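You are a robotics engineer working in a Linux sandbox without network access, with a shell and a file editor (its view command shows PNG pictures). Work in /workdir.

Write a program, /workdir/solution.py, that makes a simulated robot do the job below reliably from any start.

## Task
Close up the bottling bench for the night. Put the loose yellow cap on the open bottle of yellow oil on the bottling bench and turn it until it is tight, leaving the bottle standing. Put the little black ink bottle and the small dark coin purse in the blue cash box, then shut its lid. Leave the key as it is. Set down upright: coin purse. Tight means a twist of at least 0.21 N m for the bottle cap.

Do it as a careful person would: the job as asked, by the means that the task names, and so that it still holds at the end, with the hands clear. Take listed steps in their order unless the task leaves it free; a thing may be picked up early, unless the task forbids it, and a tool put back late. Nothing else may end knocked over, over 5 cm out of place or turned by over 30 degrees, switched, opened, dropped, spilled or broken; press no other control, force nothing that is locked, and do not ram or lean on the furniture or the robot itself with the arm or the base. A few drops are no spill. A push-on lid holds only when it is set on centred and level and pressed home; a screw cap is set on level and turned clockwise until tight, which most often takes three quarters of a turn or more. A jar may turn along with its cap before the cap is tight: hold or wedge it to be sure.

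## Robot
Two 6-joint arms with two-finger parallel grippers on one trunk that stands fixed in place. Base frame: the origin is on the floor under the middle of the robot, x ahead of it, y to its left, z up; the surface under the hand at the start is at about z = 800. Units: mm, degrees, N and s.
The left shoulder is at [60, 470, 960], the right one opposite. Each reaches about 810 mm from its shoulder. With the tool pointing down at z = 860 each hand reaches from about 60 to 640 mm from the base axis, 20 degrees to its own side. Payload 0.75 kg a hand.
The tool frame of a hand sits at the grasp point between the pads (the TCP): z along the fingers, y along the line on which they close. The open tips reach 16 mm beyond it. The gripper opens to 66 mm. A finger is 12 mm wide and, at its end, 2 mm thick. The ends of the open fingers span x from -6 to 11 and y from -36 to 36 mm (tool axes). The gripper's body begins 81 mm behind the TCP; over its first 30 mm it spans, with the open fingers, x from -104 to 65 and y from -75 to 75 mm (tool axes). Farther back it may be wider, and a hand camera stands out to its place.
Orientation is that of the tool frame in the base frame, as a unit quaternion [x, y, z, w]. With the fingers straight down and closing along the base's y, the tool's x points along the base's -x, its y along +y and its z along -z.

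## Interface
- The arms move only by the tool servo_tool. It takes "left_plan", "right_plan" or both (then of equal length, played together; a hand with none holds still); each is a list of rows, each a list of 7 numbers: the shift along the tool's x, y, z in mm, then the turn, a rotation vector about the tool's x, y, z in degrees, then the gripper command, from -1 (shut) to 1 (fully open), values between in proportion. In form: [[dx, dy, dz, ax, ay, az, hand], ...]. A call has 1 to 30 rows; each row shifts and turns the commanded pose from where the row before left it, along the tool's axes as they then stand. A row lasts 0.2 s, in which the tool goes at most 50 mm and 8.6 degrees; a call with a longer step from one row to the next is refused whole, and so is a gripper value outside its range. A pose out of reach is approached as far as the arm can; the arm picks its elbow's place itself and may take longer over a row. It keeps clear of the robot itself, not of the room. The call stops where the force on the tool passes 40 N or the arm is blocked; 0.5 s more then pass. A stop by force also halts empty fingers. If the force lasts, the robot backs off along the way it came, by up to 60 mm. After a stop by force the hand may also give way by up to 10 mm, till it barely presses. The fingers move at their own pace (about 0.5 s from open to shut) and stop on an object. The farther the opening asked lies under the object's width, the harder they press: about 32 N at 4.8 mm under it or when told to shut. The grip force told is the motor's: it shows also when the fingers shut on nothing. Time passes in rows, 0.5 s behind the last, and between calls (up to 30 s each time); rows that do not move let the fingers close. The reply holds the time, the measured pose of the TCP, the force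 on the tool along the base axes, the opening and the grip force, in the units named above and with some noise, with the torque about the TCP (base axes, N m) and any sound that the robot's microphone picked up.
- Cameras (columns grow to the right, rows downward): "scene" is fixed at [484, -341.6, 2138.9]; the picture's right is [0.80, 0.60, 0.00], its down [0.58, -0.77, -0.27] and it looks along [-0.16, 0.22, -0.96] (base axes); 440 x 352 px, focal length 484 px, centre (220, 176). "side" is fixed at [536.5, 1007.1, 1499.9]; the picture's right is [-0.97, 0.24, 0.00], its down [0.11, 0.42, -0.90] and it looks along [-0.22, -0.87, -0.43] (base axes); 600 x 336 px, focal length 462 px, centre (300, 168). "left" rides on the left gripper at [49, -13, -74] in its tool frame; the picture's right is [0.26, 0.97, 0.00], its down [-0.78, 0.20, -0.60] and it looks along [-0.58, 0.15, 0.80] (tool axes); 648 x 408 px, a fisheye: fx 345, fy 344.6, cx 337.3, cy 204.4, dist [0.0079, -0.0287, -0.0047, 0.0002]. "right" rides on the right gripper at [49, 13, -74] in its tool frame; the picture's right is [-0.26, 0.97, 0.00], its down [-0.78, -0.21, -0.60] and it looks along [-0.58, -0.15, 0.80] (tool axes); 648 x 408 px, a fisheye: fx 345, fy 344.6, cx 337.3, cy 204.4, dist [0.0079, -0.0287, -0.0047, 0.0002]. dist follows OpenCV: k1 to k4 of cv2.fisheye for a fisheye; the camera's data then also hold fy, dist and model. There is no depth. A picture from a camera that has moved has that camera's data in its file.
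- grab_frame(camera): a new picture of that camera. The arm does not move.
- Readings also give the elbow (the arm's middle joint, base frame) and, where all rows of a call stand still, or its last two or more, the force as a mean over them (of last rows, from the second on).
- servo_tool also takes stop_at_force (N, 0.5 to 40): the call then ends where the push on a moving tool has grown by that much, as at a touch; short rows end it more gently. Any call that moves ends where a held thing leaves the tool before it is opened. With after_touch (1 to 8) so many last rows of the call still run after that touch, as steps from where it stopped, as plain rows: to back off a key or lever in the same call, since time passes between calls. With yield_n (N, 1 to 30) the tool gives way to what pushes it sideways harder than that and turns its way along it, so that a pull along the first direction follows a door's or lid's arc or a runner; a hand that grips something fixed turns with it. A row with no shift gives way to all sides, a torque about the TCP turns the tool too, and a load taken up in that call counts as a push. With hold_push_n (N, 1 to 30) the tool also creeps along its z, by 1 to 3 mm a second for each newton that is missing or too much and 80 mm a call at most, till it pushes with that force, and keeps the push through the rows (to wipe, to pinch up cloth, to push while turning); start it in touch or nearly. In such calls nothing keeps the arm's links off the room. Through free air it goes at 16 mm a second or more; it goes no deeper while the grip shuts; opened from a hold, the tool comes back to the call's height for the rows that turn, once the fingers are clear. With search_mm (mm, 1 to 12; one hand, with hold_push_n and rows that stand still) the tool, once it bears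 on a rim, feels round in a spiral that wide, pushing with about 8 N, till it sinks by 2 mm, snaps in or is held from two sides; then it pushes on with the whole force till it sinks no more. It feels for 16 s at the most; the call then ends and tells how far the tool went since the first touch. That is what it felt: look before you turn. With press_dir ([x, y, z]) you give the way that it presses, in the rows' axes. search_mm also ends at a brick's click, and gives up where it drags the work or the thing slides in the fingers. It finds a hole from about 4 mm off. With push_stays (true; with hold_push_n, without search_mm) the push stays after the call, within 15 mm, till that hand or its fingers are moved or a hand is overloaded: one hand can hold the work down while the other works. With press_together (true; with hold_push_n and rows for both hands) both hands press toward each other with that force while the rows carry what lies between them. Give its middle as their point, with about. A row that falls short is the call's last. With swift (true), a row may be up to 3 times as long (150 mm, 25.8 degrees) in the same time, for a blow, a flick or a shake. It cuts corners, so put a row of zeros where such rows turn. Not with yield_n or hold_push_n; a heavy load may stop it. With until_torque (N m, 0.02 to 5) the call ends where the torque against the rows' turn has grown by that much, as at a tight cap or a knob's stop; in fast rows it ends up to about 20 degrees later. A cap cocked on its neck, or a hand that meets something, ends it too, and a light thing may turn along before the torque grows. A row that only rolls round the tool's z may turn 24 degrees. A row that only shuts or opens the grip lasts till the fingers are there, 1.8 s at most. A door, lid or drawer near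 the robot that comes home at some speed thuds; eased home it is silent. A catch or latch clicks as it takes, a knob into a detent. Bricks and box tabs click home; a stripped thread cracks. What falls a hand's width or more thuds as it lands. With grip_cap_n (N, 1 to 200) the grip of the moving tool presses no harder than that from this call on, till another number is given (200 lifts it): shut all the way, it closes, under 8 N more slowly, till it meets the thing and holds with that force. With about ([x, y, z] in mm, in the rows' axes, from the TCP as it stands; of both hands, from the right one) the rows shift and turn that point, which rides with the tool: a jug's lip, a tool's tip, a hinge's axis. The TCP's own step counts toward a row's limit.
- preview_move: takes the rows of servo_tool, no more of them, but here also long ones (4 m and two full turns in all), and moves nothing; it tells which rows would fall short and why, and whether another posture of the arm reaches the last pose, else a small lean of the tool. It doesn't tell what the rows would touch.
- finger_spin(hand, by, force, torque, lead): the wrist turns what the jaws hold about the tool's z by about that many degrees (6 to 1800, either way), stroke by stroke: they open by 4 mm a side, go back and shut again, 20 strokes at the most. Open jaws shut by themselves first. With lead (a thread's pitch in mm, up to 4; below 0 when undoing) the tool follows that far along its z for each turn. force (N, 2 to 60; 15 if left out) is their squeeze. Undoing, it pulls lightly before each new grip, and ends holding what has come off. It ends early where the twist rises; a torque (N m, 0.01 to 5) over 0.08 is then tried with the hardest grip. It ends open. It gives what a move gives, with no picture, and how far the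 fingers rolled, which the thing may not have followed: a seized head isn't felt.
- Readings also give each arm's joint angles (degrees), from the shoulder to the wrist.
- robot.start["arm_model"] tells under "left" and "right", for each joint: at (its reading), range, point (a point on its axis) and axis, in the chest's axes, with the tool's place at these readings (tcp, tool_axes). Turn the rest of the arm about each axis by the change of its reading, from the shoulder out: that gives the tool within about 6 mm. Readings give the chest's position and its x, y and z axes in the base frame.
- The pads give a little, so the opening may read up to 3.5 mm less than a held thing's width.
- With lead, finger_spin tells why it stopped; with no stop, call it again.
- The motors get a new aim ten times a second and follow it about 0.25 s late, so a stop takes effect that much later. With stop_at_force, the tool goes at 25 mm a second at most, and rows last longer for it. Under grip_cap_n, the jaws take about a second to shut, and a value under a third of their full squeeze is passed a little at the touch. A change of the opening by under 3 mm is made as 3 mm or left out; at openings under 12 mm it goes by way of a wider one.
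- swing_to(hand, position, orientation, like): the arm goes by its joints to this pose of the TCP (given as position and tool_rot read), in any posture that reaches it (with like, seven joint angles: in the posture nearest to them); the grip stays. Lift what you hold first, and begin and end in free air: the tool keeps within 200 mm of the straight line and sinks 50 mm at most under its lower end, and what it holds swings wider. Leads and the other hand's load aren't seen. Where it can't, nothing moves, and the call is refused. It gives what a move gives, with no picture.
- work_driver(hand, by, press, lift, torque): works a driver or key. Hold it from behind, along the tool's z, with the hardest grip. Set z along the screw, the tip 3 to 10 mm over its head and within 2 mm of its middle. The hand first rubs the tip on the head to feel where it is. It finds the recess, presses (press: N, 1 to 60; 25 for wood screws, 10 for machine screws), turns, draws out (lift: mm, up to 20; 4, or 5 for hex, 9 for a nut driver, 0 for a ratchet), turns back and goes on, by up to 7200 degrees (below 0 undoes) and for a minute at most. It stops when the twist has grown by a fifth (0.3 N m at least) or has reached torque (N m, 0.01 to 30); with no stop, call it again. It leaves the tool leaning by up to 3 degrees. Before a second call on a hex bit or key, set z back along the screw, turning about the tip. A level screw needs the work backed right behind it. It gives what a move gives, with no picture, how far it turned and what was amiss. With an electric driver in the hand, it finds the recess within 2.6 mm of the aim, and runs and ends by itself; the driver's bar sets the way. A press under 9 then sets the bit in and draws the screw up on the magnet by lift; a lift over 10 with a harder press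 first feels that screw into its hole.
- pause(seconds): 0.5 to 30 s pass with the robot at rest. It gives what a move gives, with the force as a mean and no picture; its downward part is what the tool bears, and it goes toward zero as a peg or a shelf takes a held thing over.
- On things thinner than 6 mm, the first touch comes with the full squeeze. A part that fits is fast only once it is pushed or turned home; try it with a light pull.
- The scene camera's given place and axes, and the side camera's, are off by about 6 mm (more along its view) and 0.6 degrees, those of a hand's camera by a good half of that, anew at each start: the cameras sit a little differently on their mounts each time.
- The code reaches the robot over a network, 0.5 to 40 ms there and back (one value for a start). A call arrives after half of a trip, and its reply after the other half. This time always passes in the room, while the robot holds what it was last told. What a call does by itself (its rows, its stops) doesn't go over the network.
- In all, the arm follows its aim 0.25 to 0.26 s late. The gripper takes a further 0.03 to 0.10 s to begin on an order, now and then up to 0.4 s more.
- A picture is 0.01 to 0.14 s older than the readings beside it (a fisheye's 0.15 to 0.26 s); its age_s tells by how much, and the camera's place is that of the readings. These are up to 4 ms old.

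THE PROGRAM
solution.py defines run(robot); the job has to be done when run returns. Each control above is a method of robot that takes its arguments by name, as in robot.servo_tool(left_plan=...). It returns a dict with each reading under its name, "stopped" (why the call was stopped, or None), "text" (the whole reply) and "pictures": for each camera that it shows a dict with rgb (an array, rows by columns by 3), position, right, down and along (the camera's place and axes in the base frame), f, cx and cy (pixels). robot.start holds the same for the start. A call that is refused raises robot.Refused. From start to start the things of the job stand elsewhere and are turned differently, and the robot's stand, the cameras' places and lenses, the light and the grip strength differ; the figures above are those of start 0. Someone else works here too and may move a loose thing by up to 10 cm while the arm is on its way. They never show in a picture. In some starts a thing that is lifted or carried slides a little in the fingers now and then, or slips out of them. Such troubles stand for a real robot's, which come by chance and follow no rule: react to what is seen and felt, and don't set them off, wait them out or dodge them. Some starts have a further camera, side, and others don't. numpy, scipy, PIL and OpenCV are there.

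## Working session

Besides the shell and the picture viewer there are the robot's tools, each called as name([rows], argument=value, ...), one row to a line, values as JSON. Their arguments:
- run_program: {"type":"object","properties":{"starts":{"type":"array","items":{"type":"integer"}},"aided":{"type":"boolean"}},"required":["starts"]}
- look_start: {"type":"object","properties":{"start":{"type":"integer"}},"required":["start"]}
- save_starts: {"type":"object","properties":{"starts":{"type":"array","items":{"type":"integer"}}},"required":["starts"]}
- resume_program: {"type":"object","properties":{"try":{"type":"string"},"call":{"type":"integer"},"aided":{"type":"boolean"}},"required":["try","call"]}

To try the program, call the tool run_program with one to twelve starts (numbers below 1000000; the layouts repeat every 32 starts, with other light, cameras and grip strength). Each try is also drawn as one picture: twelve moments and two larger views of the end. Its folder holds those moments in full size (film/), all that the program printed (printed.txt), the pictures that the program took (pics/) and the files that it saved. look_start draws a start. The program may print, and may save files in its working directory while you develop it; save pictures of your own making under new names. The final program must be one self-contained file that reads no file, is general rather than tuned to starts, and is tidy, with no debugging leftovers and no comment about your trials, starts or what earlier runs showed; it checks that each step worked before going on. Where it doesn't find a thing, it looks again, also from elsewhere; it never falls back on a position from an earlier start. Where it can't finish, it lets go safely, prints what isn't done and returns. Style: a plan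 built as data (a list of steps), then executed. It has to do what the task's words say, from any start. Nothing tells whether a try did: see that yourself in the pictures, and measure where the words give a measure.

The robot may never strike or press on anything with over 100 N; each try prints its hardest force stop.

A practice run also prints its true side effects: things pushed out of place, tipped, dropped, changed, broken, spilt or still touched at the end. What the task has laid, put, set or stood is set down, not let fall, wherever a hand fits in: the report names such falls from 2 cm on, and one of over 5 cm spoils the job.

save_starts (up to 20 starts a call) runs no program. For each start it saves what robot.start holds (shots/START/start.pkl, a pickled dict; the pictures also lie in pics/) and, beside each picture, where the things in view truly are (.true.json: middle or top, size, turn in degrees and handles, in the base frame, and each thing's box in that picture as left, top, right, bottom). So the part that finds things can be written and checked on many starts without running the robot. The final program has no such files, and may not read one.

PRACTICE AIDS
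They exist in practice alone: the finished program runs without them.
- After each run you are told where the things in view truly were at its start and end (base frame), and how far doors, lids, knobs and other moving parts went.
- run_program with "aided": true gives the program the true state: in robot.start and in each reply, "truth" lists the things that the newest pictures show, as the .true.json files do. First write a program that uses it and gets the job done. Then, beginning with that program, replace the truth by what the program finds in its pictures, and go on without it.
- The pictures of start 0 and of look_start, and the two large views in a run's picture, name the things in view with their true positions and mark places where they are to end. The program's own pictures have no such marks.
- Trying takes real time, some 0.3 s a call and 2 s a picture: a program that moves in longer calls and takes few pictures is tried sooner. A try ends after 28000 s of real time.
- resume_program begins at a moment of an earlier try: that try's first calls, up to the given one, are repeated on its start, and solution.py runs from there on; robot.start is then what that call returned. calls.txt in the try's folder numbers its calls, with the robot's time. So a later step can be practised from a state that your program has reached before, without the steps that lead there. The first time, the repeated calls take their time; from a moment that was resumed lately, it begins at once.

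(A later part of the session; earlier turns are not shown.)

```bash
cd /workdir && wc -l parts/*.py && cat parts/p0_head.py parts/p1_kin.py parts/p2_view.py
```

```text
    56 parts/base0.py
    88 parts/dbg.py
    20 parts/exp1.py
    38 parts/exp2.py
    22 parts/exp3.py
    13 parts/exp4.py
    12 parts/exp5.py
    25 parts/exp6.py
     2 parts/exp7.py
     4 parts/exp8.py
     1 parts/exp9.py
    32 parts/expc.py
   102 parts/p0_head.py
    91 parts/p1_kin.py
   145 parts/p2_view.py
   182 parts/p3_map.py
   356 parts/p4_outline.py
    93 parts/p4a.py
   254 parts/p5_arm.py
    39 parts/p5x.py
   532 parts/p6_job.py
    44 parts/p7_plan.py
     2 parts/res.py
  2153 total
"""Close up the bottling bench: cap the oil bottle, stow the ink and the purse, shut the cash box.

Units are mm, degrees, N and N m, in the robot's base frame. The arms' readings are a few mm and
degrees off, so each arm first calibrates itself on the bench's wood grain. Things are then found by
fitting their outlines, moves are checked against a model of the bench, and every step is verified.
"""
import contextlib
import copy
import functools
import itertools
from collections import namedtuple

import cv2
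import numpy as np
from scipy.optimize import differential_evolution
from scipy.spatial.transform import Rotation

BENCH_Z = 800.0
UP = np.array([0.0, 0.0, 1.0])


class Failed(Exception):
    """A step did not work; the message says what was seen or felt."""


# ---------------------------------------------------------------- geometry

def rot(vector):
    """Rotation matrix of a rotation vector."""
    return cv2.Rodrigues(np.radians(np.asarray(vector, float)))[0]


def rotvec(matrix):
    return Rotation.from_matrix(matrix).as_rotvec(degrees=True)


def norm(vectors):
    return np.linalg.norm(vectors, axis=-1)


def wrap(angle, period=360.0):
    return (angle + period / 2) % period - period / 2


def bearing(vector):
    return np.degrees(np.arctan2(vector[1], vector[0]))


def towards(angle):
    """Level unit vector with this bearing."""
    return np.array([np.cos(np.radians(angle)), np.sin(np.radians(angle)), 0.0])


def tilt(matrix):
    """Angle between a frame's z and the vertical."""
    return np.degrees(np.arccos(np.clip(matrix[2, 2], -1, 1)))


def lattice(xs, ys, zs):
    return np.stack(np.meshgrid(xs, ys, zs, indexing="ij"), -1).reshape(-1, 3).astype(float)


def blur(image, sigma):
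    return cv2.GaussianBlur(image, (0, 0), sigma)


class Pose(namedtuple("Pose", "place axes")):
    """A frame: its origin, and its axes as columns."""

    def __matmul__(self, inner):
        return Pose(self.outward(inner.place), self.axes @ inner.axes)

    def inverse(self):
        return Pose(-self.place @ self.axes, self.axes.T)

    def outward(self, points):
        return self.place + np.asarray(points, float) @ self.axes.T

    def inward(self, points):
        return (points - self.place) @ self.axes

    def shifted(self, by):
        return Pose(self.place + by, self.axes)

    def turned(self, vector, pivot):
        return Pose(pivot + rot(vector) @ (self.place - pivot), rot(vector) @ self.axes)

    def toward(self, other, share):
        return Pose(self.place + share * (other.place - self.place),
                    self.axes @ rot(share * rotvec(self.axes.T @ other.axes)))


def standing(x, y, z=BENCH_Z, yaw=0.0):
    return Pose(np.array([x, y, z], float), rot(UP * yaw))


def hand_pose(point, yaw, lean=0.0, anchor=(0, 0, 0)):
    """The tool with its anchor at this point, fingers down, camera facing yaw; lean tips the fingers that way."""
    axes = rot(UP * yaw) @ np.diag([-1.0, 1.0, -1.0]) @ rot([0, -lean, 0])
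    return Pose(point - axes @ np.array(anchor, float), axes)


# ---------------------------------------------------------------- kinematics

class Chain:
    """One arm's kinematics, and the errors that part its readings from the truth."""

    JOINTS = [0, 1, 3, 4, 5, 6]
    # Errors: six joint offsets, sag of shoulder and elbow, shift of the base, shift and turn of the camera.
    OFFSET, SAG, BASE, MOUNT = slice(0, 6), slice(6, 8), slice(8, 11), slice(11, 17)
    SPREAD = np.array([1.5, 1.0, 1.5, 4.0, 3.0, 3.0, 0.5, 0.7, 3.0, 3.0, 3.0, 3.0, 3.0, 3.0, 0.4, 0.4, 0.4])

    def __init__(self, start, side):
        model = start["arm_model"][side]
        chest, axes = np.array(start["chest position"]), np.array(start["chest axes"])
        self.limits = np.array(model["range"])[self.JOINTS]
        self.points = chest + np.array(model["point"])[self.JOINTS] @ axes
        self.axes = np.array(model["axis"])[self.JOINTS] @ axes
        self.tcp = chest + np.array(model["tcp"]) @ axes
        self.tool = rot(rotvec((np.array(model["tool_axes"]) @ axes).T))
        self.tcp, self.tool, self.axes, self.points = self.forward(-np.array(model["at"])[self.JOINTS])
        self.shoulder = self.points[1]
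        upper, fore = self.points[2] - self.points[1], self.points[4] - self.points[2]
        self.lengths = norm(upper), norm(fore), norm(self.tcp - self.points[4])
        self.pitches = np.arctan2(upper[0], upper[2]), np.arctan2(fore[0], fore[2])
        self.signs = np.sign(self.axes[range(6), [2, 1, 1, 2, 1, 2]])
        self.error = np.zeros(len(self.SPREAD))

    def forward(self, joints):
        """Tool position and axes, and each joint's axis and point."""
        turn, shift, axes, points = np.eye(3), np.zeros(3), [], []
        for axis, point, angle in zip(self.axes, self.points, joints):
            axes.append(turn @ axis)
            points.append(turn @ point + shift)
            step = rot(axes[-1] * angle)
            turn, shift = step @ turn, step @ (shift - points[-1]) + points[-1]
        return turn @ self.tcp + shift, turn @ self.tool, np.array(axes), np.array(points)

    def inverse(self, position, axes):
        """Elbow-up joint angles, and the reach left over (negative if out of reach)."""
        upper, fore, hand = self.lengths
        wrist = position - hand * axes[:, 2] - self.shoulder
        spare = upper + fore - norm(wrist)
        span = np.clip(norm(wrist), 50.0, upper + fore - 0.01)
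        heading, pitch = np.arctan2(wrist[1], wrist[0]), np.arctan2(norm(wrist[:2]), wrist[2])
        rise = pitch - np.arccos((upper ** 2 + span ** 2 - fore ** 2) / (2 * upper * span))
        fall = pitch + np.arccos((fore ** 2 + span ** 2 - upper ** 2) / (2 * fore * span))
        forearm = rot([0, 0, np.degrees(heading)]) @ rot([0, np.degrees(fall - self.pitches[1]), 0])
        rest = forearm.T @ axes @ self.tool.T
        joints = [heading, rise - self.pitches[0], fall - self.pitches[1] - rise + self.pitches[0],
                  np.arctan2(rest[1, 2], rest[0, 2]), np.arccos(np.clip(rest[2, 2], -1, 1)),
                  np.arctan2(rest[2, 1], -rest[2, 0])]
        return np.degrees(joints) * self.signs, spare

    def loads(self, joints):
        """Measures of the arm's own weight about the shoulder and the elbow."""
        points = self.forward(joints)[3]
        out = norm(points[:, :2] - self.shoulder[:2]) / 1000
        out[2] *= np.sign((points[2] - self.shoulder)[:2] @ (points[4] - self.shoulder)[:2])
        weights = np.array([1.0, 1.0, 1.0, 1.5])
        return np.array([weights @ out[2:], weights @ (out[2:] - out[2])])

    def softness(self, joints):
        """How far each motor's aim has to lead its joint to bear the arm's weight, and to overcome its friction."""
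        load = self.loads(joints)[0]
        return np.array([0, 0.64 * (1 - load), -0.1, 0, 0, 0]), np.array([0.15, 0.65 + 0.26 * load, 0.3, 0.05, 0.17, 0.12])

    def offsets(self, joints):
        offsets = self.error[self.OFFSET].copy()
        offsets[1:3] += self.error[self.SAG] * self.loads(joints)
        return offsets

    def true_tool(self, joints):
        """Where the tool is when the motors read these angles."""
        position, axes = self.forward(joints + self.offsets(joints))[:2]
        return Pose(position + self.error[self.BASE], axes)

    def motor_angles(self, position, axes):
        """What the motors read when the tool truly is at this pose."""
        joints = self.inverse(position - self.error[self.BASE], axes)[0]
        return joints - self.offsets(joints)

    def camera(self, view):
        """Modelled place and axes of the hand's camera, and their derivative by the errors."""
        position, tool, axes, points = self.forward(view.joints + self.offsets(view.joints))
        mount = self.error[self.MOUNT]
        place = position + tool @ (view.mount[0] + mount[:3])
        by_joint = np.vstack([np.radians(np.cross(axes, place - points)).T, axes.T])
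        slope = np.hstack([by_joint, by_joint[:, 1:3] * self.loads(view.joints), np.eye(6, 3),
                           np.kron(np.eye(2), tool)])
        return place + self.error[self.BASE], tool @ rot(mount[3:]) @ view.mount[1], slope


# ---------------------------------------------------------------- pictures

# One finger in the tool frame, y counted from its pad: the three edges that the camera sees against
# the room, and two convex parts that hold all of it.
FINGER_EDGES = [((8.45, 4.2, 14.3), (13.8, 15.1, -11.7), 10), ((0.6, 0.0, 16.3), (6.0, 0.0, 16.3), 5),
                ((-14.45, 3.6, -19.7), (-2.1, 0.15, 14.3), 10)]
FINGER_PARTS = [np.vstack([lattice([-2, 8.5], [-0.3, 4], [16.6]), lattice([-21, 19], [3, 25], [-36])]),
                np.vstack([lattice([-17, 17], [2, 22], [-24]), lattice([-24, 24], [2, 36], [-42, -66])])]


class View:
    """A picture with its camera, and its colours relative to the bench's wood."""

    def __init__(self, picture):
        self.place = np.array(picture["position"], float)
        self.axes = rot(rotvec(np.column_stack([picture["right"], picture["down"], picture["along"]])))
        self.focal = np.array([picture["f"], picture.get("fy", picture["f"])])
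        self.centre = np.array([picture["cx"], picture["cy"]])
        self.fisheye = np.r_[1.0, picture["dist"]] if picture.get("model") == "fisheye" else None
        self.rgb = np.asarray(picture["rgb"], np.float32)
        self.free = np.ones(self.rgb.shape[:2], np.uint8)
        self.chain = self.joints = self.mount = self.opening = None
        self.texture = self.covered = self.flattened_at = None

        level = np.log(blur(self.rgb, 0.7) + 6)
        tones = np.dstack([level[..., 0] - level[..., 1], level[..., 2] - level[..., 1], level[..., 1]])
        woody = (abs(tones[..., 0] - 0.16) < 0.19) & (abs(tones[..., 1] + 0.31) < 0.19) & (tones[..., 2] > 4.4)
        wood = np.median(tones[woody], axis=0) if woody.mean() > 0.02 else np.float32([0.1, -0.26, 5.2])
        self.red, self.blue, self.bright = np.moveaxis(tones - wood, 2, 0)
        self.cold = level[..., 2] - level[..., 0]

    def ride_on(self, chain, read, opening):
        """Note the hand that carries the camera, from its pose as read."""
        self.chain, self.joints, self.opening = chain, chain.inverse(*read)[0], opening
        self.mount = read.inverse() @ Pose(self.place, self.axes)
        self.follow_hand()

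    def follow_hand(self):
        """Put the camera where the arm's model has it, and mask the fingers."""
        self.place, self.axes, _ = self.chain.camera(self)
        self.free, tool = np.ones_like(self.free), self.chain.true_tool(self.joints)
        self.free = self.without([tool.outward((part + [0, self.opening / 2, 0]) * [1, side, 1])
                                  for part in FINGER_PARTS for side in (-1, 1)]).free

    def project(self, points):
        seen = (points - self.place) @ self.axes
        if self.fisheye is None:
            return seen[..., :2] / np.maximum(seen[..., 2:], 1.0) * self.focal + self.centre
        radius = np.hypot(seen[..., 0], seen[..., 1]) + 1e-9
        angle = np.minimum(np.arctan2(radius, seen[..., 2]), 1.45)
        bent = angle * np.polyval(self.fisheye[::-1], angle * angle)
        return seen[..., :2] * (bent / radius)[..., None] * self.focal + self.centre

    def hull(self, points):
        """Indices, in order, of the points that outline a convex body."""
        rays = points - self.place
        ahead = rays.mean(0) / norm(rays.mean(0))
        right = np.cross(self.axes[:, 1], ahead)
        flat = rays @ np.column_stack([right, np.cross(ahead, right)]) / np.maximum(rays @ ahead, 1.0)[:, None]
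        return cv2.convexHull(np.float32(flat * 1000), returnPoints=False).ravel()

    def polygon(self, points):
        """Outline of a convex body, in pixels."""
        corners = points[self.hull(points)]
        dense = np.linspace(corners, np.roll(corners, -1, axis=0), 8, endpoint=False, axis=1)
        return np.float32(np.clip(self.project(dense.reshape(-1, 3)), -4000, 4000))

    def silhouette(self, parts):
        mask = np.zeros_like(self.free)
        for part in parts:
            cv2.fillPoly(mask, [np.int32(self.polygon(part) * 16)], 1, shift=4)
        return mask

    def without(self, parts):
        """A copy that leaves out the pixels behind these convex parts, with a margin."""
        view = copy.copy(self)
        margin = np.ones((5, 5) if self.chain is None else (9, 9), np.uint8)
        view.free = self.free * (1 - cv2.dilate(self.silhouette(parts), margin))
        return view

    def is_free(self, pixels):
        return cv2.remap(self.free, np.float32(pixels)[None], None, cv2.INTER_NEAREST)[0] > 0

    def sample(self, image, points):
        """An image's values at rows of points in the room."""
        return cv2.remap(np.float32(image), np.float32(self.project(points)), None, cv2.INTER_LINEAR)


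def find_edges(image, pixels, normals, reach):
    """Along each normal, the offset and size of the image's steepest rise."""
    steps = np.arange(-reach - 1.5, reach + 1.6, 0.5)
    spots = np.float32(pixels[:, None] + normals[:, None] * steps[:, None])
    values = cv2.remap(image, spots, None, cv2.INTER_LINEAR, borderMode=cv2.BORDER_REPLICATE)
    rise = cv2.GaussianBlur(values[:, 4:] - values[:, :-4], (5, 1), 1)
    best = rise[:, 1:-1].argmax(1) + 1
    before, peak, after = (rise[np.arange(len(best)), best + k] for k in (-1, 0, 1))
    fine = np.clip((before - after) / np.minimum(2 * (before - 2 * peak + after), -1e-9), -1, 1)
    return steps[2:-2][best] + 0.5 * fine, peak


def edge_normals(view, points, tangents):
    """Pixels of outline points, and the outline's outward normals there."""
    pixels = view.project(points)
    along = view.project(points + 0.1 * tangents / norm(tangents)[:, None]) - pixels
    return pixels, along[:, ::-1] * [1, -1] / (norm(along)[:, None] + 1e-12)


def robust_fit(misfit, values, spread, scale, rounds=3):
    """Gauss-Newton on a misfit in pixels, with outliers played down and the values held near zero."""
    for _ in range(rounds):
        errors = misfit(values)
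        slope = np.array([misfit(values + step) - errors for step in np.eye(len(values)) * 0.01]).T / 0.01
        weights = 1 / (1 + (errors / scale) ** 2) ** 2 / (0.25 + 0.1 * scale ** 2)
        certainty = slope.T @ (slope * weights[:, None])
        values = values - np.linalg.solve(certainty + np.diag(spread ** -2.0),
                                          slope.T @ (errors * weights) + values / spread ** 2)
    return values, certainty


def fit_mount(views):
    """Shift and turn of a hand's camera on its mount, from the open fingers' edges, with their certainty."""
    view = views[0]
    saved = view.place, view.axes
    image = np.mean([each.rgb.max(2) for each in views], axis=0, dtype=np.float32)
    points, tangents = [], []
    for (first, last, count), side in itertools.product(FINGER_EDGES, (-1, 1)):
        points += list((np.linspace(first, last, count) + [0, view.opening / 2, 0]) * [1, side, 1])
        tangents += [np.subtract(last, first) * [side, 1, side]] * count
    points, tangents = np.array(points), np.array(tangents)

    def seen_with(mount):
        view.place, view.axes = view.mount[0] + mount[:3], rot(mount[3:]) @ view.mount[1]
        return view.project(points)

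    mount = np.zeros(6)
    for reach in (30, 20, 10, 5, 3):
        seen_with(mount)
        pixels, normals = edge_normals(view, points, tangents)
        found = pixels + normals * find_edges(image, pixels, normals, reach)[0][:, None]
        mount, certainty = robust_fit(lambda guess: ((seen_with(guess) - found) * normals).sum(1), mount,
                                      Chain.SPREAD[Chain.MOUNT], reach / 2)
    view.place, view.axes = saved
    return mount, np.linalg.inv(np.linalg.inv(certainty + 1e-4 * np.eye(6)) + np.diag([0.15] * 3 + [0.01] * 3))
```

```bash
cd /workdir && cat parts/p3_map.py parts/p4_outline.py
```

```text
# ---------------------------------------------------------------- self-calibration

Link = namedtuple("Link", "first second rays_first rays_second weights")


class BenchMap:
    """Ties pictures together by the bench's wood, and solves for the cameras and the arms' errors."""

    CELL = 1.5
    VIEW_SPREAD = np.array([0.6, 0.6, 0.6, 0.1, 0.1, 0.1])
    SCENE_SPREAD = np.array([5.0, 5.0, 9.0, 0.45, 0.45, 0.45])

    def __init__(self, scene, chains):
        xs, ys = np.arange(200, 950, self.CELL), np.arange(-750, 750, self.CELL)
        self.grid = np.float32(np.dstack([*np.meshgrid(xs, ys, indexing="ij"), np.full((len(xs), len(ys)), BENCH_Z)]))
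        self.scene, self.scene_given = scene, (scene.place, scene.axes)
        self.chains, self.mounts = chains, {}
        self.views, self.links = [scene], []
        self.flatten(scene)

    def wood(self, view):
        mask = ((abs(view.red) < 0.13) & (abs(view.blue + 0.12) < 0.3) & (view.blue + 3 * view.red > -0.2)
                & (view.bright > -0.85))
        mask = cv2.morphologyEx(np.uint8(mask), cv2.MORPH_CLOSE, np.ones((5, 5), np.uint8))
        return cv2.morphologyEx(mask, cv2.MORPH_OPEN, np.ones((7, 7), np.uint8)) * view.free

    def pixels(self, view):
        """Where each cell of the bench lies in a picture."""
        coarse = cv2.resize(self.grid, None, fx=0.5, fy=0.5, interpolation=cv2.INTER_AREA)
        return cv2.resize(np.float32(view.project(coarse)), self.grid.shape[1::-1], interpolation=cv2.INTER_LINEAR)

    def flatten(self, view):
        """Draw the fine pattern of the wood from above, with the long grain toned down."""
        pixels, height = self.pixels(view), view.place[2] - BENCH_Z
        rim = np.ones((5, 5) if view.chain is None else (9, 9), np.uint8)
        mask = cv2.remap(cv2.erode(self.wood(view), rim, borderValue=0), pixels, None, cv2.INTER_NEAREST)
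        mask = np.float32(mask * (norm(self.grid[..., :2] - np.float32(view.place[:2])) < 1.7 * height))
        grey = blur(np.log(view.rgb @ np.float32([0.25, 0.35, 0.4]) + 8), 0.35 * self.CELL * view.focal[0] / height)
        grey = cv2.remap(grey, pixels, None, cv2.INTER_LINEAR)

        def smooth(image, across, along):
            both = cv2.GaussianBlur(np.dstack([image * mask, mask]), (0, 0), sigmaX=along, sigmaY=across)
            return both[..., 0] / (both[..., 1] + 1e-4)

        fine = np.tanh((smooth(grey, 0.9, 1.3) - smooth(grey, 3.5, 3.5)) / 0.05)
        view.texture = np.tanh(3 * (fine - 0.75 * smooth(fine, 0.1, 7.0))) * mask
        view.covered, view.flattened_at = mask, (view.place, view.axes)

    def match(self, first, second, reach, half):
        """Patches of wood that both pictures show, each weighted by how sharply it matches."""
        span = int(np.ceil(reach / self.CELL))
        edge, found = half + span, []
        shared = cv2.blur(first.covered * second.covered, (2 * half + 1, 2 * half + 1))
        for i, j in itertools.product(*(range(edge, size - edge, 20) for size in shared.shape)):
            if shared[i, j] < 0.5:
                continue
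            inner = np.s_[i - half:i + half + 1, j - half:j + half + 1]
            patch, window = first.texture[inner], second.texture[i - edge:i + edge + 1, j - edge:j + edge + 1]
            energy = np.maximum(cv2.matchTemplate(window ** 2, first.covered[inner], cv2.TM_CCORR), 0)
            score = cv2.matchTemplate(window, patch, cv2.TM_CCORR) / np.sqrt((energy + 1) * ((patch ** 2).sum() + 1))
            k, m = np.unravel_index(score.argmax(), score.shape)
            if score[k, m] < 0.4 or not (0 < k < 2 * span and 0 < m < 2 * span):
                continue
            top = np.float64(score[k - 1:k + 2, m - 1:m + 2])
            cross = (top[0, 2] + top[2, 0] - top[0, 0] - top[2, 2]) / 4
            bend = np.array([[2 * top[1, 1] - top[0, 1] - top[2, 1], cross],
                             [cross, 2 * top[1, 1] - top[1, 0] - top[1, 2]]])
            sharpness, directions = np.linalg.eigh(bend)
            if sharpness[0] < 0.004:
                continue
            fine = np.linalg.solve(bend, [top[2, 1] - top[0, 1], top[1, 2] - top[1, 0]]) / 2
            shift = np.r_[(np.array([k, m]) - span + np.clip(fine, -1, 1)) * self.CELL, 0]
            found.append(((self.grid[i, j] - first.flattened_at[0]) @ first.flattened_at[1],
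                          (self.grid[i, j] + shift - second.flattened_at[0]) @ second.flattened_at[1],
                          (directions * np.sqrt(sharpness / 0.2)).T / (0.25 + 0.8 * (1 - top[1, 1]))))
        return [Link(first, second, *map(np.array, zip(*found)))] if len(found) >= 4 else []

    @staticmethod
    def misfit(link):
        """Weighted gaps on the bench between a link's matched rays, and their derivative by the two poses."""
        spots, slopes = [], []
        for view, rays, sign in ((link.first, link.rays_first, 1), (link.second, link.rays_second, -1)):
            rays = rays @ view.axes.T
            rays = rays * (BENCH_Z - view.place[2]) / rays[:, 2:]
            by_shift = np.concatenate([np.tile(np.eye(2), (len(rays), 1, 1)), -rays[:, :2, None] / rays[:, 2:, None]], 2)
            spots.append((view.place + rays)[:, :2])
            slopes += [sign * by_shift, sign * np.radians(np.cross(rays[:, None], by_shift))]
        gaps, slope = spots[0] - spots[1], np.concatenate(slopes, 2)
        # Gaps count relative to the cameras' height, or shrinking the whole map would pass for a better fit.
        slope[:, :, [2, 8]] -= gaps[..., None] / (link.first.place[2] + link.second.place[2] - 2 * BENCH_Z)
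        return (link.weights @ gaps[..., None])[..., 0], link.weights @ slope

    def adjust(self, views, chains, links, scales):
        """Move these views and arms' errors to fit the links; outliers are cut ever finer by the scales."""
        sizes = [6] * len(views) + [len(Chain.SPREAD)] * len(chains)
        slots = dict(zip(views + chains, np.split(np.arange(sum(sizes)), np.cumsum(sizes))))
        for scale in scales:
            normal, pull = np.zeros((sum(sizes), sum(sizes))), np.zeros(sum(sizes))

            def add(errors, *blocks):
                blocks = [(slots[owner], slope) for owner, slope in blocks if owner in slots]
                index, slope = np.concatenate([b[0] for b in blocks]), np.hstack([b[1] for b in blocks])
                normal[np.ix_(index, index)] += slope.T @ slope
                pull[index] += slope.T @ errors

            for chain in chains:
                add(chain.error / Chain.SPREAD, (chain, np.diag(1 / Chain.SPREAD)))
                if chain in self.mounts:
                    mount, certainty = self.mounts[chain]
                    root = np.linalg.cholesky(certainty).T
                    add(root @ (chain.error[Chain.MOUNT] - mount), (chain, root @ np.eye(len(chain.error))[Chain.MOUNT]))
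            for view in views:
                if view.chain is None:
                    (place, axes), slope, spread = self.scene_given, np.eye(6), self.SCENE_SPREAD
                else:
                    (place, axes, slope), spread = view.chain.camera(view), self.VIEW_SPREAD
                add(np.r_[view.place - place, rotvec(view.axes @ axes.T)] / spread,
                    (view, np.diag(1 / spread)), (view.chain, -slope / spread[:, None]))
            for link in links:
                gaps, slope = self.misfit(link)
                trust = 1 / (1 + (gaps ** 2).sum(1) / scale ** 2)
                slope = (slope * trust[:, None, None]).reshape(-1, 12)
                add((gaps * trust[:, None]).ravel(), (link.first, slope[:, :6]), (link.second, slope[:, 6:]))
            step = -np.linalg.solve(normal, pull)
            for view in views:
                view.place, view.axes = view.place + step[slots[view][:3]], rot(step[slots[view][3:]]) @ view.axes
            for chain in chains:
                chain.error = chain.error + step[slots[chain]]

    def eye(self, chain):
        """Where an arm's camera sits in its tool frame."""
        return next(view for view in self.views if view.chain is chain).mount[0] + chain.error[Chain.MOUNT][:3]

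    def bare_wood(self, vacated):
        """A function that tells how far a place lies within bare wood; the spot around one point counts as bare."""
        bare = (sum(view.covered for view in self.views) >= 3) | (norm(self.grid[..., :2] - vacated[:2]) < 45)
        depths = cv2.distanceTransform(np.pad(np.uint8(bare)[1:-1, 1:-1], 1), cv2.DIST_L2, 5) * self.CELL
        return lambda place: depths[tuple(np.int32((place - self.grid[0, 0])[:2] / self.CELL))]

    def neighbours(self, view, count):
        others = [other for other in self.views if other is not view]
        return sorted(others, key=lambda other: -(other.covered[::4, ::4] * view.covered[::4, ::4]).sum())[:count]

    def agreement(self, links):
        """How many of the links' patches agree with the poses, and what share of all that is."""
        good = np.concatenate([norm(self.misfit(link)[0]) < 2.5 for link in links] + [[False]])
        return good.sum(), good.mean()

    def calibrate(self, views):
        """Take in one arm's pictures from a round over the bench; tells whether they agree."""
        chain, earlier = views[0].chain, self.links
        self.mounts[chain] = fit_mount(views)
        chain.error[Chain.MOUNT] = self.mounts[chain][0]
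        for view in views:
            view.follow_hand()
        self.views += views
        for reach, half, scales in ((54, 26, (60, 40, 25, 15, 10, 6, 4)), (18, 20, (20, 12, 8, 5, 3, 2)),
                                    (6, 16, (5, 3, 2, 1.5)), (4.5, 16, (2, 1.5, 1.5))):
            for view in [self.scene] + views:
                self.flatten(view)
            pairs = {frozenset((view, other)): (view, other)
                     for view in views for other in self.neighbours(view, 3) + [self.scene]}
            links = [link for pair in pairs.values() for link in self.match(*pair, reach, half)]
            self.links = earlier + links
            self.adjust(self.views, self.chains, self.links, scales)
        count, share = self.agreement(links)
        return count > 150 and share > 0.6 and (abs(chain.error) < 5 * Chain.SPREAD).all()

    def learn(self, view):
        """Tie one more picture to the wood, and refine its arm's errors with it."""
        self.flatten(view)
        links = [link for other in self.neighbours(view, 3) for link in self.match(view, other, 7.5, 16)]
        modelled = view.place, view.axes
        self.adjust([view], [], links, (8, 4, 2, 1.5))
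        count, share = self.agreement(links)
        if count < 20 or share < 0.5:
            view.place, view.axes = modelled
        elif len(self.views) < 40:
            self.views, self.links = self.views + [view], self.links + links
            self.adjust(self.views, self.chains, self.links, (1.5, 1.5))


# ---------------------------------------------------------------- things

def rings(*circles, count=40):
    """Points on level circles, each given as (radius, height)."""
    angles = np.linspace(0, 2 * np.pi, count, endpoint=False)
    return np.vstack([np.column_stack([r * np.cos(angles), r * np.sin(angles), np.full(count, z)]) for r, z in circles])


def rounded_box(low, high, radius):
    """Points on the corners of a box with rounded edges."""
    spokes = lattice([0, 1], [0, 1], [0, 1])[1:]
    middle, half = (np.array(high) + low) / 2, (np.array(high) - low) / 2
    corner = half - radius + radius * spokes / norm(spokes)[:, None]
    return np.vstack([middle + corner * signs for signs in lattice([-1, 1], [-1, 1], [-1, 1])])


def block(low, high, radius=0.0):
    """A solid to keep clear of, a box with its upright edges rounded: rows of middle, axes, half sizes and radius."""
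    return np.vstack([(np.array(high) + low) / 2, np.eye(3), (np.array(high) - low) / 2, [radius, radius, 0]])


def column(radius, low, high):
    return block([-radius, -radius, low], [radius, radius, high], radius)


def posed(solids, pose):
    solids = np.array(solids)
    solids[:, 0], solids[:, 1:4] = pose.outward(solids[:, 0]), pose.axes @ solids[:, 1:4]
    return list(solids)


def distances(points, solids):
    """Distance of each point from the nearest solid; negative inside."""
    solids = np.asarray(solids)
    beyond = abs((points - solids[:, :1]) @ solids[:, 1:4]) - solids[:, 4:5] + solids[:, 5:]

    def joined(first, second):
        return np.hypot(np.maximum(first, 0), np.maximum(second, 0)) + np.minimum(np.maximum(first, second), 0)

    return joined(joined(beyond[..., 0], beyond[..., 1]) - solids[:, 5:, 0], beyond[..., 2]).min(0)


class Thing:
    """A thing's shape about the middle of its foot, and its pose.

    Subclasses give the convex parts that show its colour and the solids to keep clear of.
    """

    name = colour = None
    period = 0          # turn about the vertical after which it looks the same; 0 if it is round
    state = 0.0         # a measure that changes its shape, where it has one
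    falls = ()          # turns by which it can come to lie after a fall
    grip_span = 0.0     # how far along its x from the middle it may be gripped
    pivoting = 1.0      # how far it is taken to turn between the pads; large only where its outline shows that

    def __init__(self, pose=standing(0, 0, 0)):
        self.pose = pose

    def at(self, pose=None, state=None):
        other = copy.copy(self)
        other.pose, other.state = pose or self.pose, self.state if state is None else state
        return other

    def varied(self, values, frame=np.eye(3)):
        """A copy shifted and turned about its middle, along a frame's axes, and with its state changed."""
        return self.at(self.pose.turned(frame @ values[3:6], self.middle()).shifted(frame @ values[:3]), self.state + values[6])

    def rested(self, height=BENCH_Z):
        return self.at(self.pose.shifted(UP * (height - np.vstack([self.pose.place, *self.parts()])[:, 2].min())))

    def lies(self):
        """Whether it is on its side."""
        return abs(tilt(self.pose.axes) - 90) < 45

    def middle(self):
        return self.pose.outward(self.shape()[0].mean(0))

    def parts(self):
        return [self.pose.outward(part) for part in self.shape()]

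    def core(self, share):
        """Points inside, this share of the way from each part's middle to its surface."""
        return np.vstack([part.mean(0) + share * (part[::5] - part.mean(0)) for part in self.parts()])

    def solids(self):
        return posed(self.bulk(), self.pose)


class Cap(Thing):
    name, colour, width, grip_heights, pivoting = "bottle cap", "yellow", 31.0, (8.5, 8.5), 6.0
    falls = ([180, 0, 0], [90, 0, 0])
    SHAPE = [rings((15.5, 0.5), (15.6, 14.5))]

    def shape(self):
        return self.SHAPE

    def bulk(self):
        return [column(15.5, 0, 15)]


class Ink(Thing):
    name, colour, width, grip_heights = "ink bottle", "dark", 26.5, (19, 25)
    falls = ([90, 0, 0],)
    SHAPE = [rings((12.5, 0), (13, 26)), rings((8.7, 24), (8.7, 51))]

    def shape(self):
        return self.SHAPE

    def bulk(self):
        return [column(13.5, 0, 36), column(9, 36, 51)]


class Purse(Thing):
    name, colour, width, grip_heights, grip_span, period = "coin purse", "dark", 26.0, (30, 46), 18, 180
    falls = ([90, 0, 0],)
    SHAPE = [rounded_box([-34.4, -12.5, 0], [34.4, 12.5, 56.5], 9.5)]

    def shape(self):
        return self.SHAPE

    def bulk(self):
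        return [block([-35, -13, 0], [35, 13, 65], 5)]


class Bottle(Thing):
    """The oil is what shows; the state is its depth."""

    name, colour, width, grip_heights, state = "oil bottle", "oil", 29.0, (210, 210), 150.0
    HEIGHT = 224.0

    def seated_cap(self):
        return Cap(self.pose.shifted(UP * (self.HEIGHT - 9)))

    def holds(self, thing):
        return norm(thing.middle() - self.seated_cap().middle()) < 15

    def shape(self):
        return [rings((28, 4), (28, self.state))]

    def bulk(self):
        return [column(31, 0, 185), column(22, 185, 200), column(15, 200, self.HEIGHT)]


class CappedBottle(Cap):
    """Another clear bottle, which shows only by its cap."""

    name, falls = "capped bottle", ()
    SHAPE = [Cap.SHAPE[0] + UP * 212.5]

    def bulk(self):
        return Bottle().bulk() + [column(16, 212, 228)]


class CashBox(Thing):
    """x runs along the hinge and y from the lock to the hinge; the state is the lid's angle."""

    name, colour, period, state = "cash box", "blue", 360, 80.0
    FLOOR, WIDE_OPEN = 4.0, 105.0
    BODY, LID = rounded_box([-125, -82, 0], [125, 82, 55], 1), rounded_box([-125, -170, 0], [125, -2, 29], 5)

    def hinge(self):
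        """The lid's frame in that of the box."""
        return Pose(np.array([0.0, 86.0, 55.0]), rot([-self.state, 0, 0]))

    def holds(self, thing):
        return (abs(self.pose.inward(thing.middle())) < [122, 81, 55]).all()

    def shape(self):
        return [self.BODY, self.hinge().outward(self.LID)]

    def bulk(self):
        def walls(front, back, height):
            return ([block([-125, y, 0], [125, y + 3, height]) for y in (front, back - 3)]
                    + [block([x, front, 0], [x + 3, back, height]) for x in (-125, 122)])

        lock_and_key, top = block([-18, -113, 20], [18, -70, 44]), block([-125, -171, 24], [125, 0, 29])
        hook, handle = block([-8, -168, -21], [8, -152, 24]), block([-50, -110, 29], [50, -60, 38])
        return walls(-84, 84, 55) + [lock_and_key] + posed(walls(-171, 0, 29) + [top, hook, handle], self.hinge())


# ---------------------------------------------------------------- finding things

def colour_mask(view, colour):
    red, blue, bright = view.red, view.blue, view.bright
    if colour == "yellow":
        return (blue < -0.4) & (red > 0.01) & (bright > -1.1)
    if colour == "oil":
        return (blue + 3 * red < -0.17) & (blue < -0.08) & (abs(red) < 0.13) & (bright > -0.9)
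    if colour == "blue":
        return (view.cold > 0.12) & (blue > 0.35)
    return (bright < -0.72) & (blue - red < 0.5) & (red > -0.2)


def edge_image(view, colour):
    """An image whose values rise from a thing of this colour to what surrounds it."""
    red, green, blue = np.moveaxis(view.rgb, 2, 0)
    if colour == "yellow":
        return 60 * np.clip(view.blue - 3 * view.red, -1.1, 0.1)
    if colour == "oil":
        return 180 * np.clip(view.blue + 3 * view.red, -0.6, 0.05)
    if colour == "blue":
        return 1.2 * red - blue
    return np.maximum(green, 2 * blue - red)


def trace_outline(view, parts):
    """Evenly spread spots on the visible outline of convex parts: two corner indices and a share each."""
    points, polygons = np.vstack(parts), [view.polygon(part) for part in parts]
    spacing = max(2.0, sum(cv2.arcLength(polygon, True) for polygon in polygons) / 160)
    spots, offset = [], 0
    for part, own in zip(parts, polygons):
        first = view.hull(part) + offset
        second, offset = np.roll(first, -1), offset + len(part)
        ends = np.r_[0, np.cumsum(norm(view.project(points[second]) - view.project(points[first])) + 1e-6)]
        where = np.interp(np.arange(spacing / 2, ends[-1], spacing), ends, np.arange(len(ends)))
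        first, second, share = first[np.int32(where)], second[np.int32(where)], where % 1
        pixels = view.project(points[first] + (points[second] - points[first]) * share[:, None])
        spots += [spot for *spot, pixel in zip(first, second, share, pixels)
                  if all(cv2.pointPolygonTest(other, tuple(pixel), True) < -2 for other in polygons if other is not own)]
    return [np.array(each) for each in zip(*spots)]


def fit_outline(views, thing, spread, reaches, frame=np.eye(3)):
    """The thing, varied within the spread till its outline lies on the pictures' edges.

    Edges are sought within each reach in turn. Also gives the share of the visible outline that found a sharp edge.
    """
    basis = np.eye(7)[np.flatnonzero(spread)]
    values, support = np.zeros(len(basis)), 0.0
    images = [edge_image(view, thing.colour) for view in views]
    for reach in reaches:
        parts, sightings, credits = thing.varied(values @ basis, frame).parts(), [], []
        points = np.vstack(parts)
        for view, image in zip(views, images):
            outline = trace_outline(view, parts)
            if not outline:
                continue
            first, second, share = outline
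            tangents = points[second] - points[first]
            pixels, normals = edge_normals(view, points[first] + tangents * share[:, None], tangents)
            span = np.clip(round(reach * view.focal[0] / norm(points.mean(0) - view.place)), 2, 30)
            offsets, rises = find_edges(image, pixels, normals, span)
            found = pixels + normals * offsets[:, None]
            visible = view.is_free(pixels) & view.is_free(found - 2 * normals) & view.is_free(found + 2 * normals)
            sharpness = np.clip((rises - 3) / 12, 0, 1)
            weights = visible * sharpness * 2 / max(span, 3)
            sightings.append((view, first, second, share[:, None], found, normals * weights[:, None]))
            credits.append(np.where(visible, np.minimum(1.5 * sharpness, 1), np.nan))
        if not sightings:
            break

        def misfit(guess):
            moved = np.vstack(thing.varied(guess @ basis, frame).parts())
            return np.concatenate([((view.project(moved[a] + (moved[b] - moved[a]) * share) - found) * normals).sum(1)
                                   for view, a, b, share, found, normals in sightings])

        values = robust_fit(misfit, values, basis @ spread, 1.2)[0]
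        credits = np.concatenate(credits) * (abs(misfit(values)) < 1)
        support = np.nansum(credits) / max(np.isfinite(credits).sum(), 10)
    return thing.varied(values @ basis, frame), support


def views_of(thing, views, others):
    """The pictures that show some of a thing, less what other things hide of it."""
    points, shown = np.vstack(thing.parts()), []
    for view in views:
        if view.is_free(view.project(points)).any():
            rays = np.linspace(points[::9], view.place, 60, endpoint=False)[1:].reshape(-1, 3)
            view = view.without([part for other in others if distances(rays, other.solids()).min() < 3
                                 for part in other.parts()])
            shown += [view] if view.is_free(view.project(points)).mean() > 0.15 else []
    return shown


def likeness(views, thing):
    """Up to 1, by how far a thing is seen whole and its colour fills its outline and ends there."""
    contrasts, shares = [0.0], [0.15]
    for view in views:
        inside, coloured = view.silhouette(thing.parts()), colour_mask(view, thing.colour)
        margin = int(np.clip(np.sqrt(inside.sum()) / 4, 2, 12))
        around = cv2.dilate(inside, np.ones((2 * margin + 1,) * 2, np.uint8)) - inside
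        filled, spilled = ((coloured * area * view.free).sum() / ((area * view.free).sum() + 3) for area in (inside, around))
        contrasts.append(filled - spilled)
        shares.append(view.is_free(view.project(np.vstack(thing.parts()))).mean())
    return np.average(contrasts, weights=shares) * max(shares)


def colour_spots(views, thing, near, radius, count):
    """Places within a radius where the pictures agree on a patch of a thing's colour and size."""
    size = np.sqrt(np.prod(np.ptp(np.vstack(thing.parts()), axis=0)[:2]))
    xs, ys = (np.arange(middle - radius, middle + radius, size / 8) for middle in near[:2])
    grid = lattice(xs[(xs > 210) & (xs < 780)], ys, [thing.middle()[2]]).reshape(-1, len(ys), 3)
    votes, voters = 0.0, 1.0
    for view in views:
        seen = view.sample(np.dstack([colour_mask(view, thing.colour) * view.free, view.free]), grid)
        inner, outer = blur(seen, 2.2), blur(seen, 9)
        votes = votes + np.maximum(inner[..., 0] - inner[..., 1] * outer[..., 0] / (outer[..., 1] + 0.01), 0)
        voters = voters + inner[..., 1]
    votes = votes / voters ** 0.7
    peaks = (votes == cv2.dilate(votes, np.ones((9, 9), np.uint8))) & (votes > 0.05)
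    return grid[peaks][np.argsort(-votes[peaks])[:count]]


def best_fill(views, thing, spot):
    """The place near a spot, and the turn, at which most of a thing shows its colour."""
    middle, size = thing.middle(), np.ptp(np.vstack(thing.parts()), axis=0)[:2].max()
    points = np.vstack([thing.core(0.5), thing.core(0.9)])
    period = 360 if thing.lies() else thing.period
    places = spot + lattice(*[np.linspace(-0.4, 0.4, 11) * size] * 2, [0])
    yaws = np.arange(0, max(period, 1), 10)
    trials = np.vstack([places[:, None] + (points - middle) @ rot(UP * yaw).T for yaw in yaws])
    fill = sum(view.sample(blur(np.float32(colour_mask(view, thing.colour) - 0.7) * view.free, 2), trials).sum(1)
               for view in views)
    turn, place = divmod(fill.argmax(), len(places))
    return thing.at(thing.pose.turned(UP * yaws[turn], middle).shifted(places[place] - middle))


def refine(views, thing, others, reach):
    """Fit a resting thing to the pictures; also gives a score, near 1 if it is there and None if it is out of sight.

    The score allows for the box's blue tinting what stands in it, and for glare and shadow spoiling the colours.
    """
    views = views_of(thing, views, others)
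    if not views:
        return thing, None
    turns, changes = thing.period or thing.lies(), type(thing).state and len(views) > 1
    spread = [reach, reach, 0, 0, 0, 10 * bool(turns), 10 * bool(changes)]
    thing, support = fit_outline(views, thing, spread, np.geomspace(reach, 2, 4))
    tinted = any(other.colour == "blue" and other.holds(thing) for other in others)
    return thing, support * max(likeness(views, thing) * (2 if tinted else 1), 0.15)


def search(views, thing, others, near, radius):
    """The best match for a resting thing within a radius, and its score."""
    size = np.ptp(np.vstack(thing.parts()), axis=0)[:2].max()
    spots = colour_spots(views, thing, near, radius, 2 if size > 100 else 16)
    found = [refine(views, best_fill(views, thing, spot), others, 5 + size / 10) for spot in spots]
    taken = [solid for other in others for solid in other.solids()]
    found = [(each, score) for each, score in found if score and not (taken and distances(each.core(0.7), taken).min() < 0)]
    return max(found + [(thing, 0.0)], key=lambda match: match[1])


def find_neck(view, guess):
    """The middle of a bottle's mouth seen from above: the point about which the picture is most ringed."""
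    image = np.dstack([2 * view.blue, view.bright])
    spokes = rings(*[(radius, 0) for radius in np.arange(8, 17, 0.3)], count=72).reshape(-1, 72, 3)

    def ringed(centre):
        steps = np.tanh(np.diff(view.sample(image, centre + spokes), axis=0) / 0.04)
        return ((steps * view.sample(view.free, centre + spokes)[1:, :, None]).mean(1) ** 2).sum()

    for step in (0.7, 0.1):
        guess = max(guess + lattice(*[np.arange(-9, 10) * step] * 2, [0]), key=ringed)
    return guess, ringed(guess)
```

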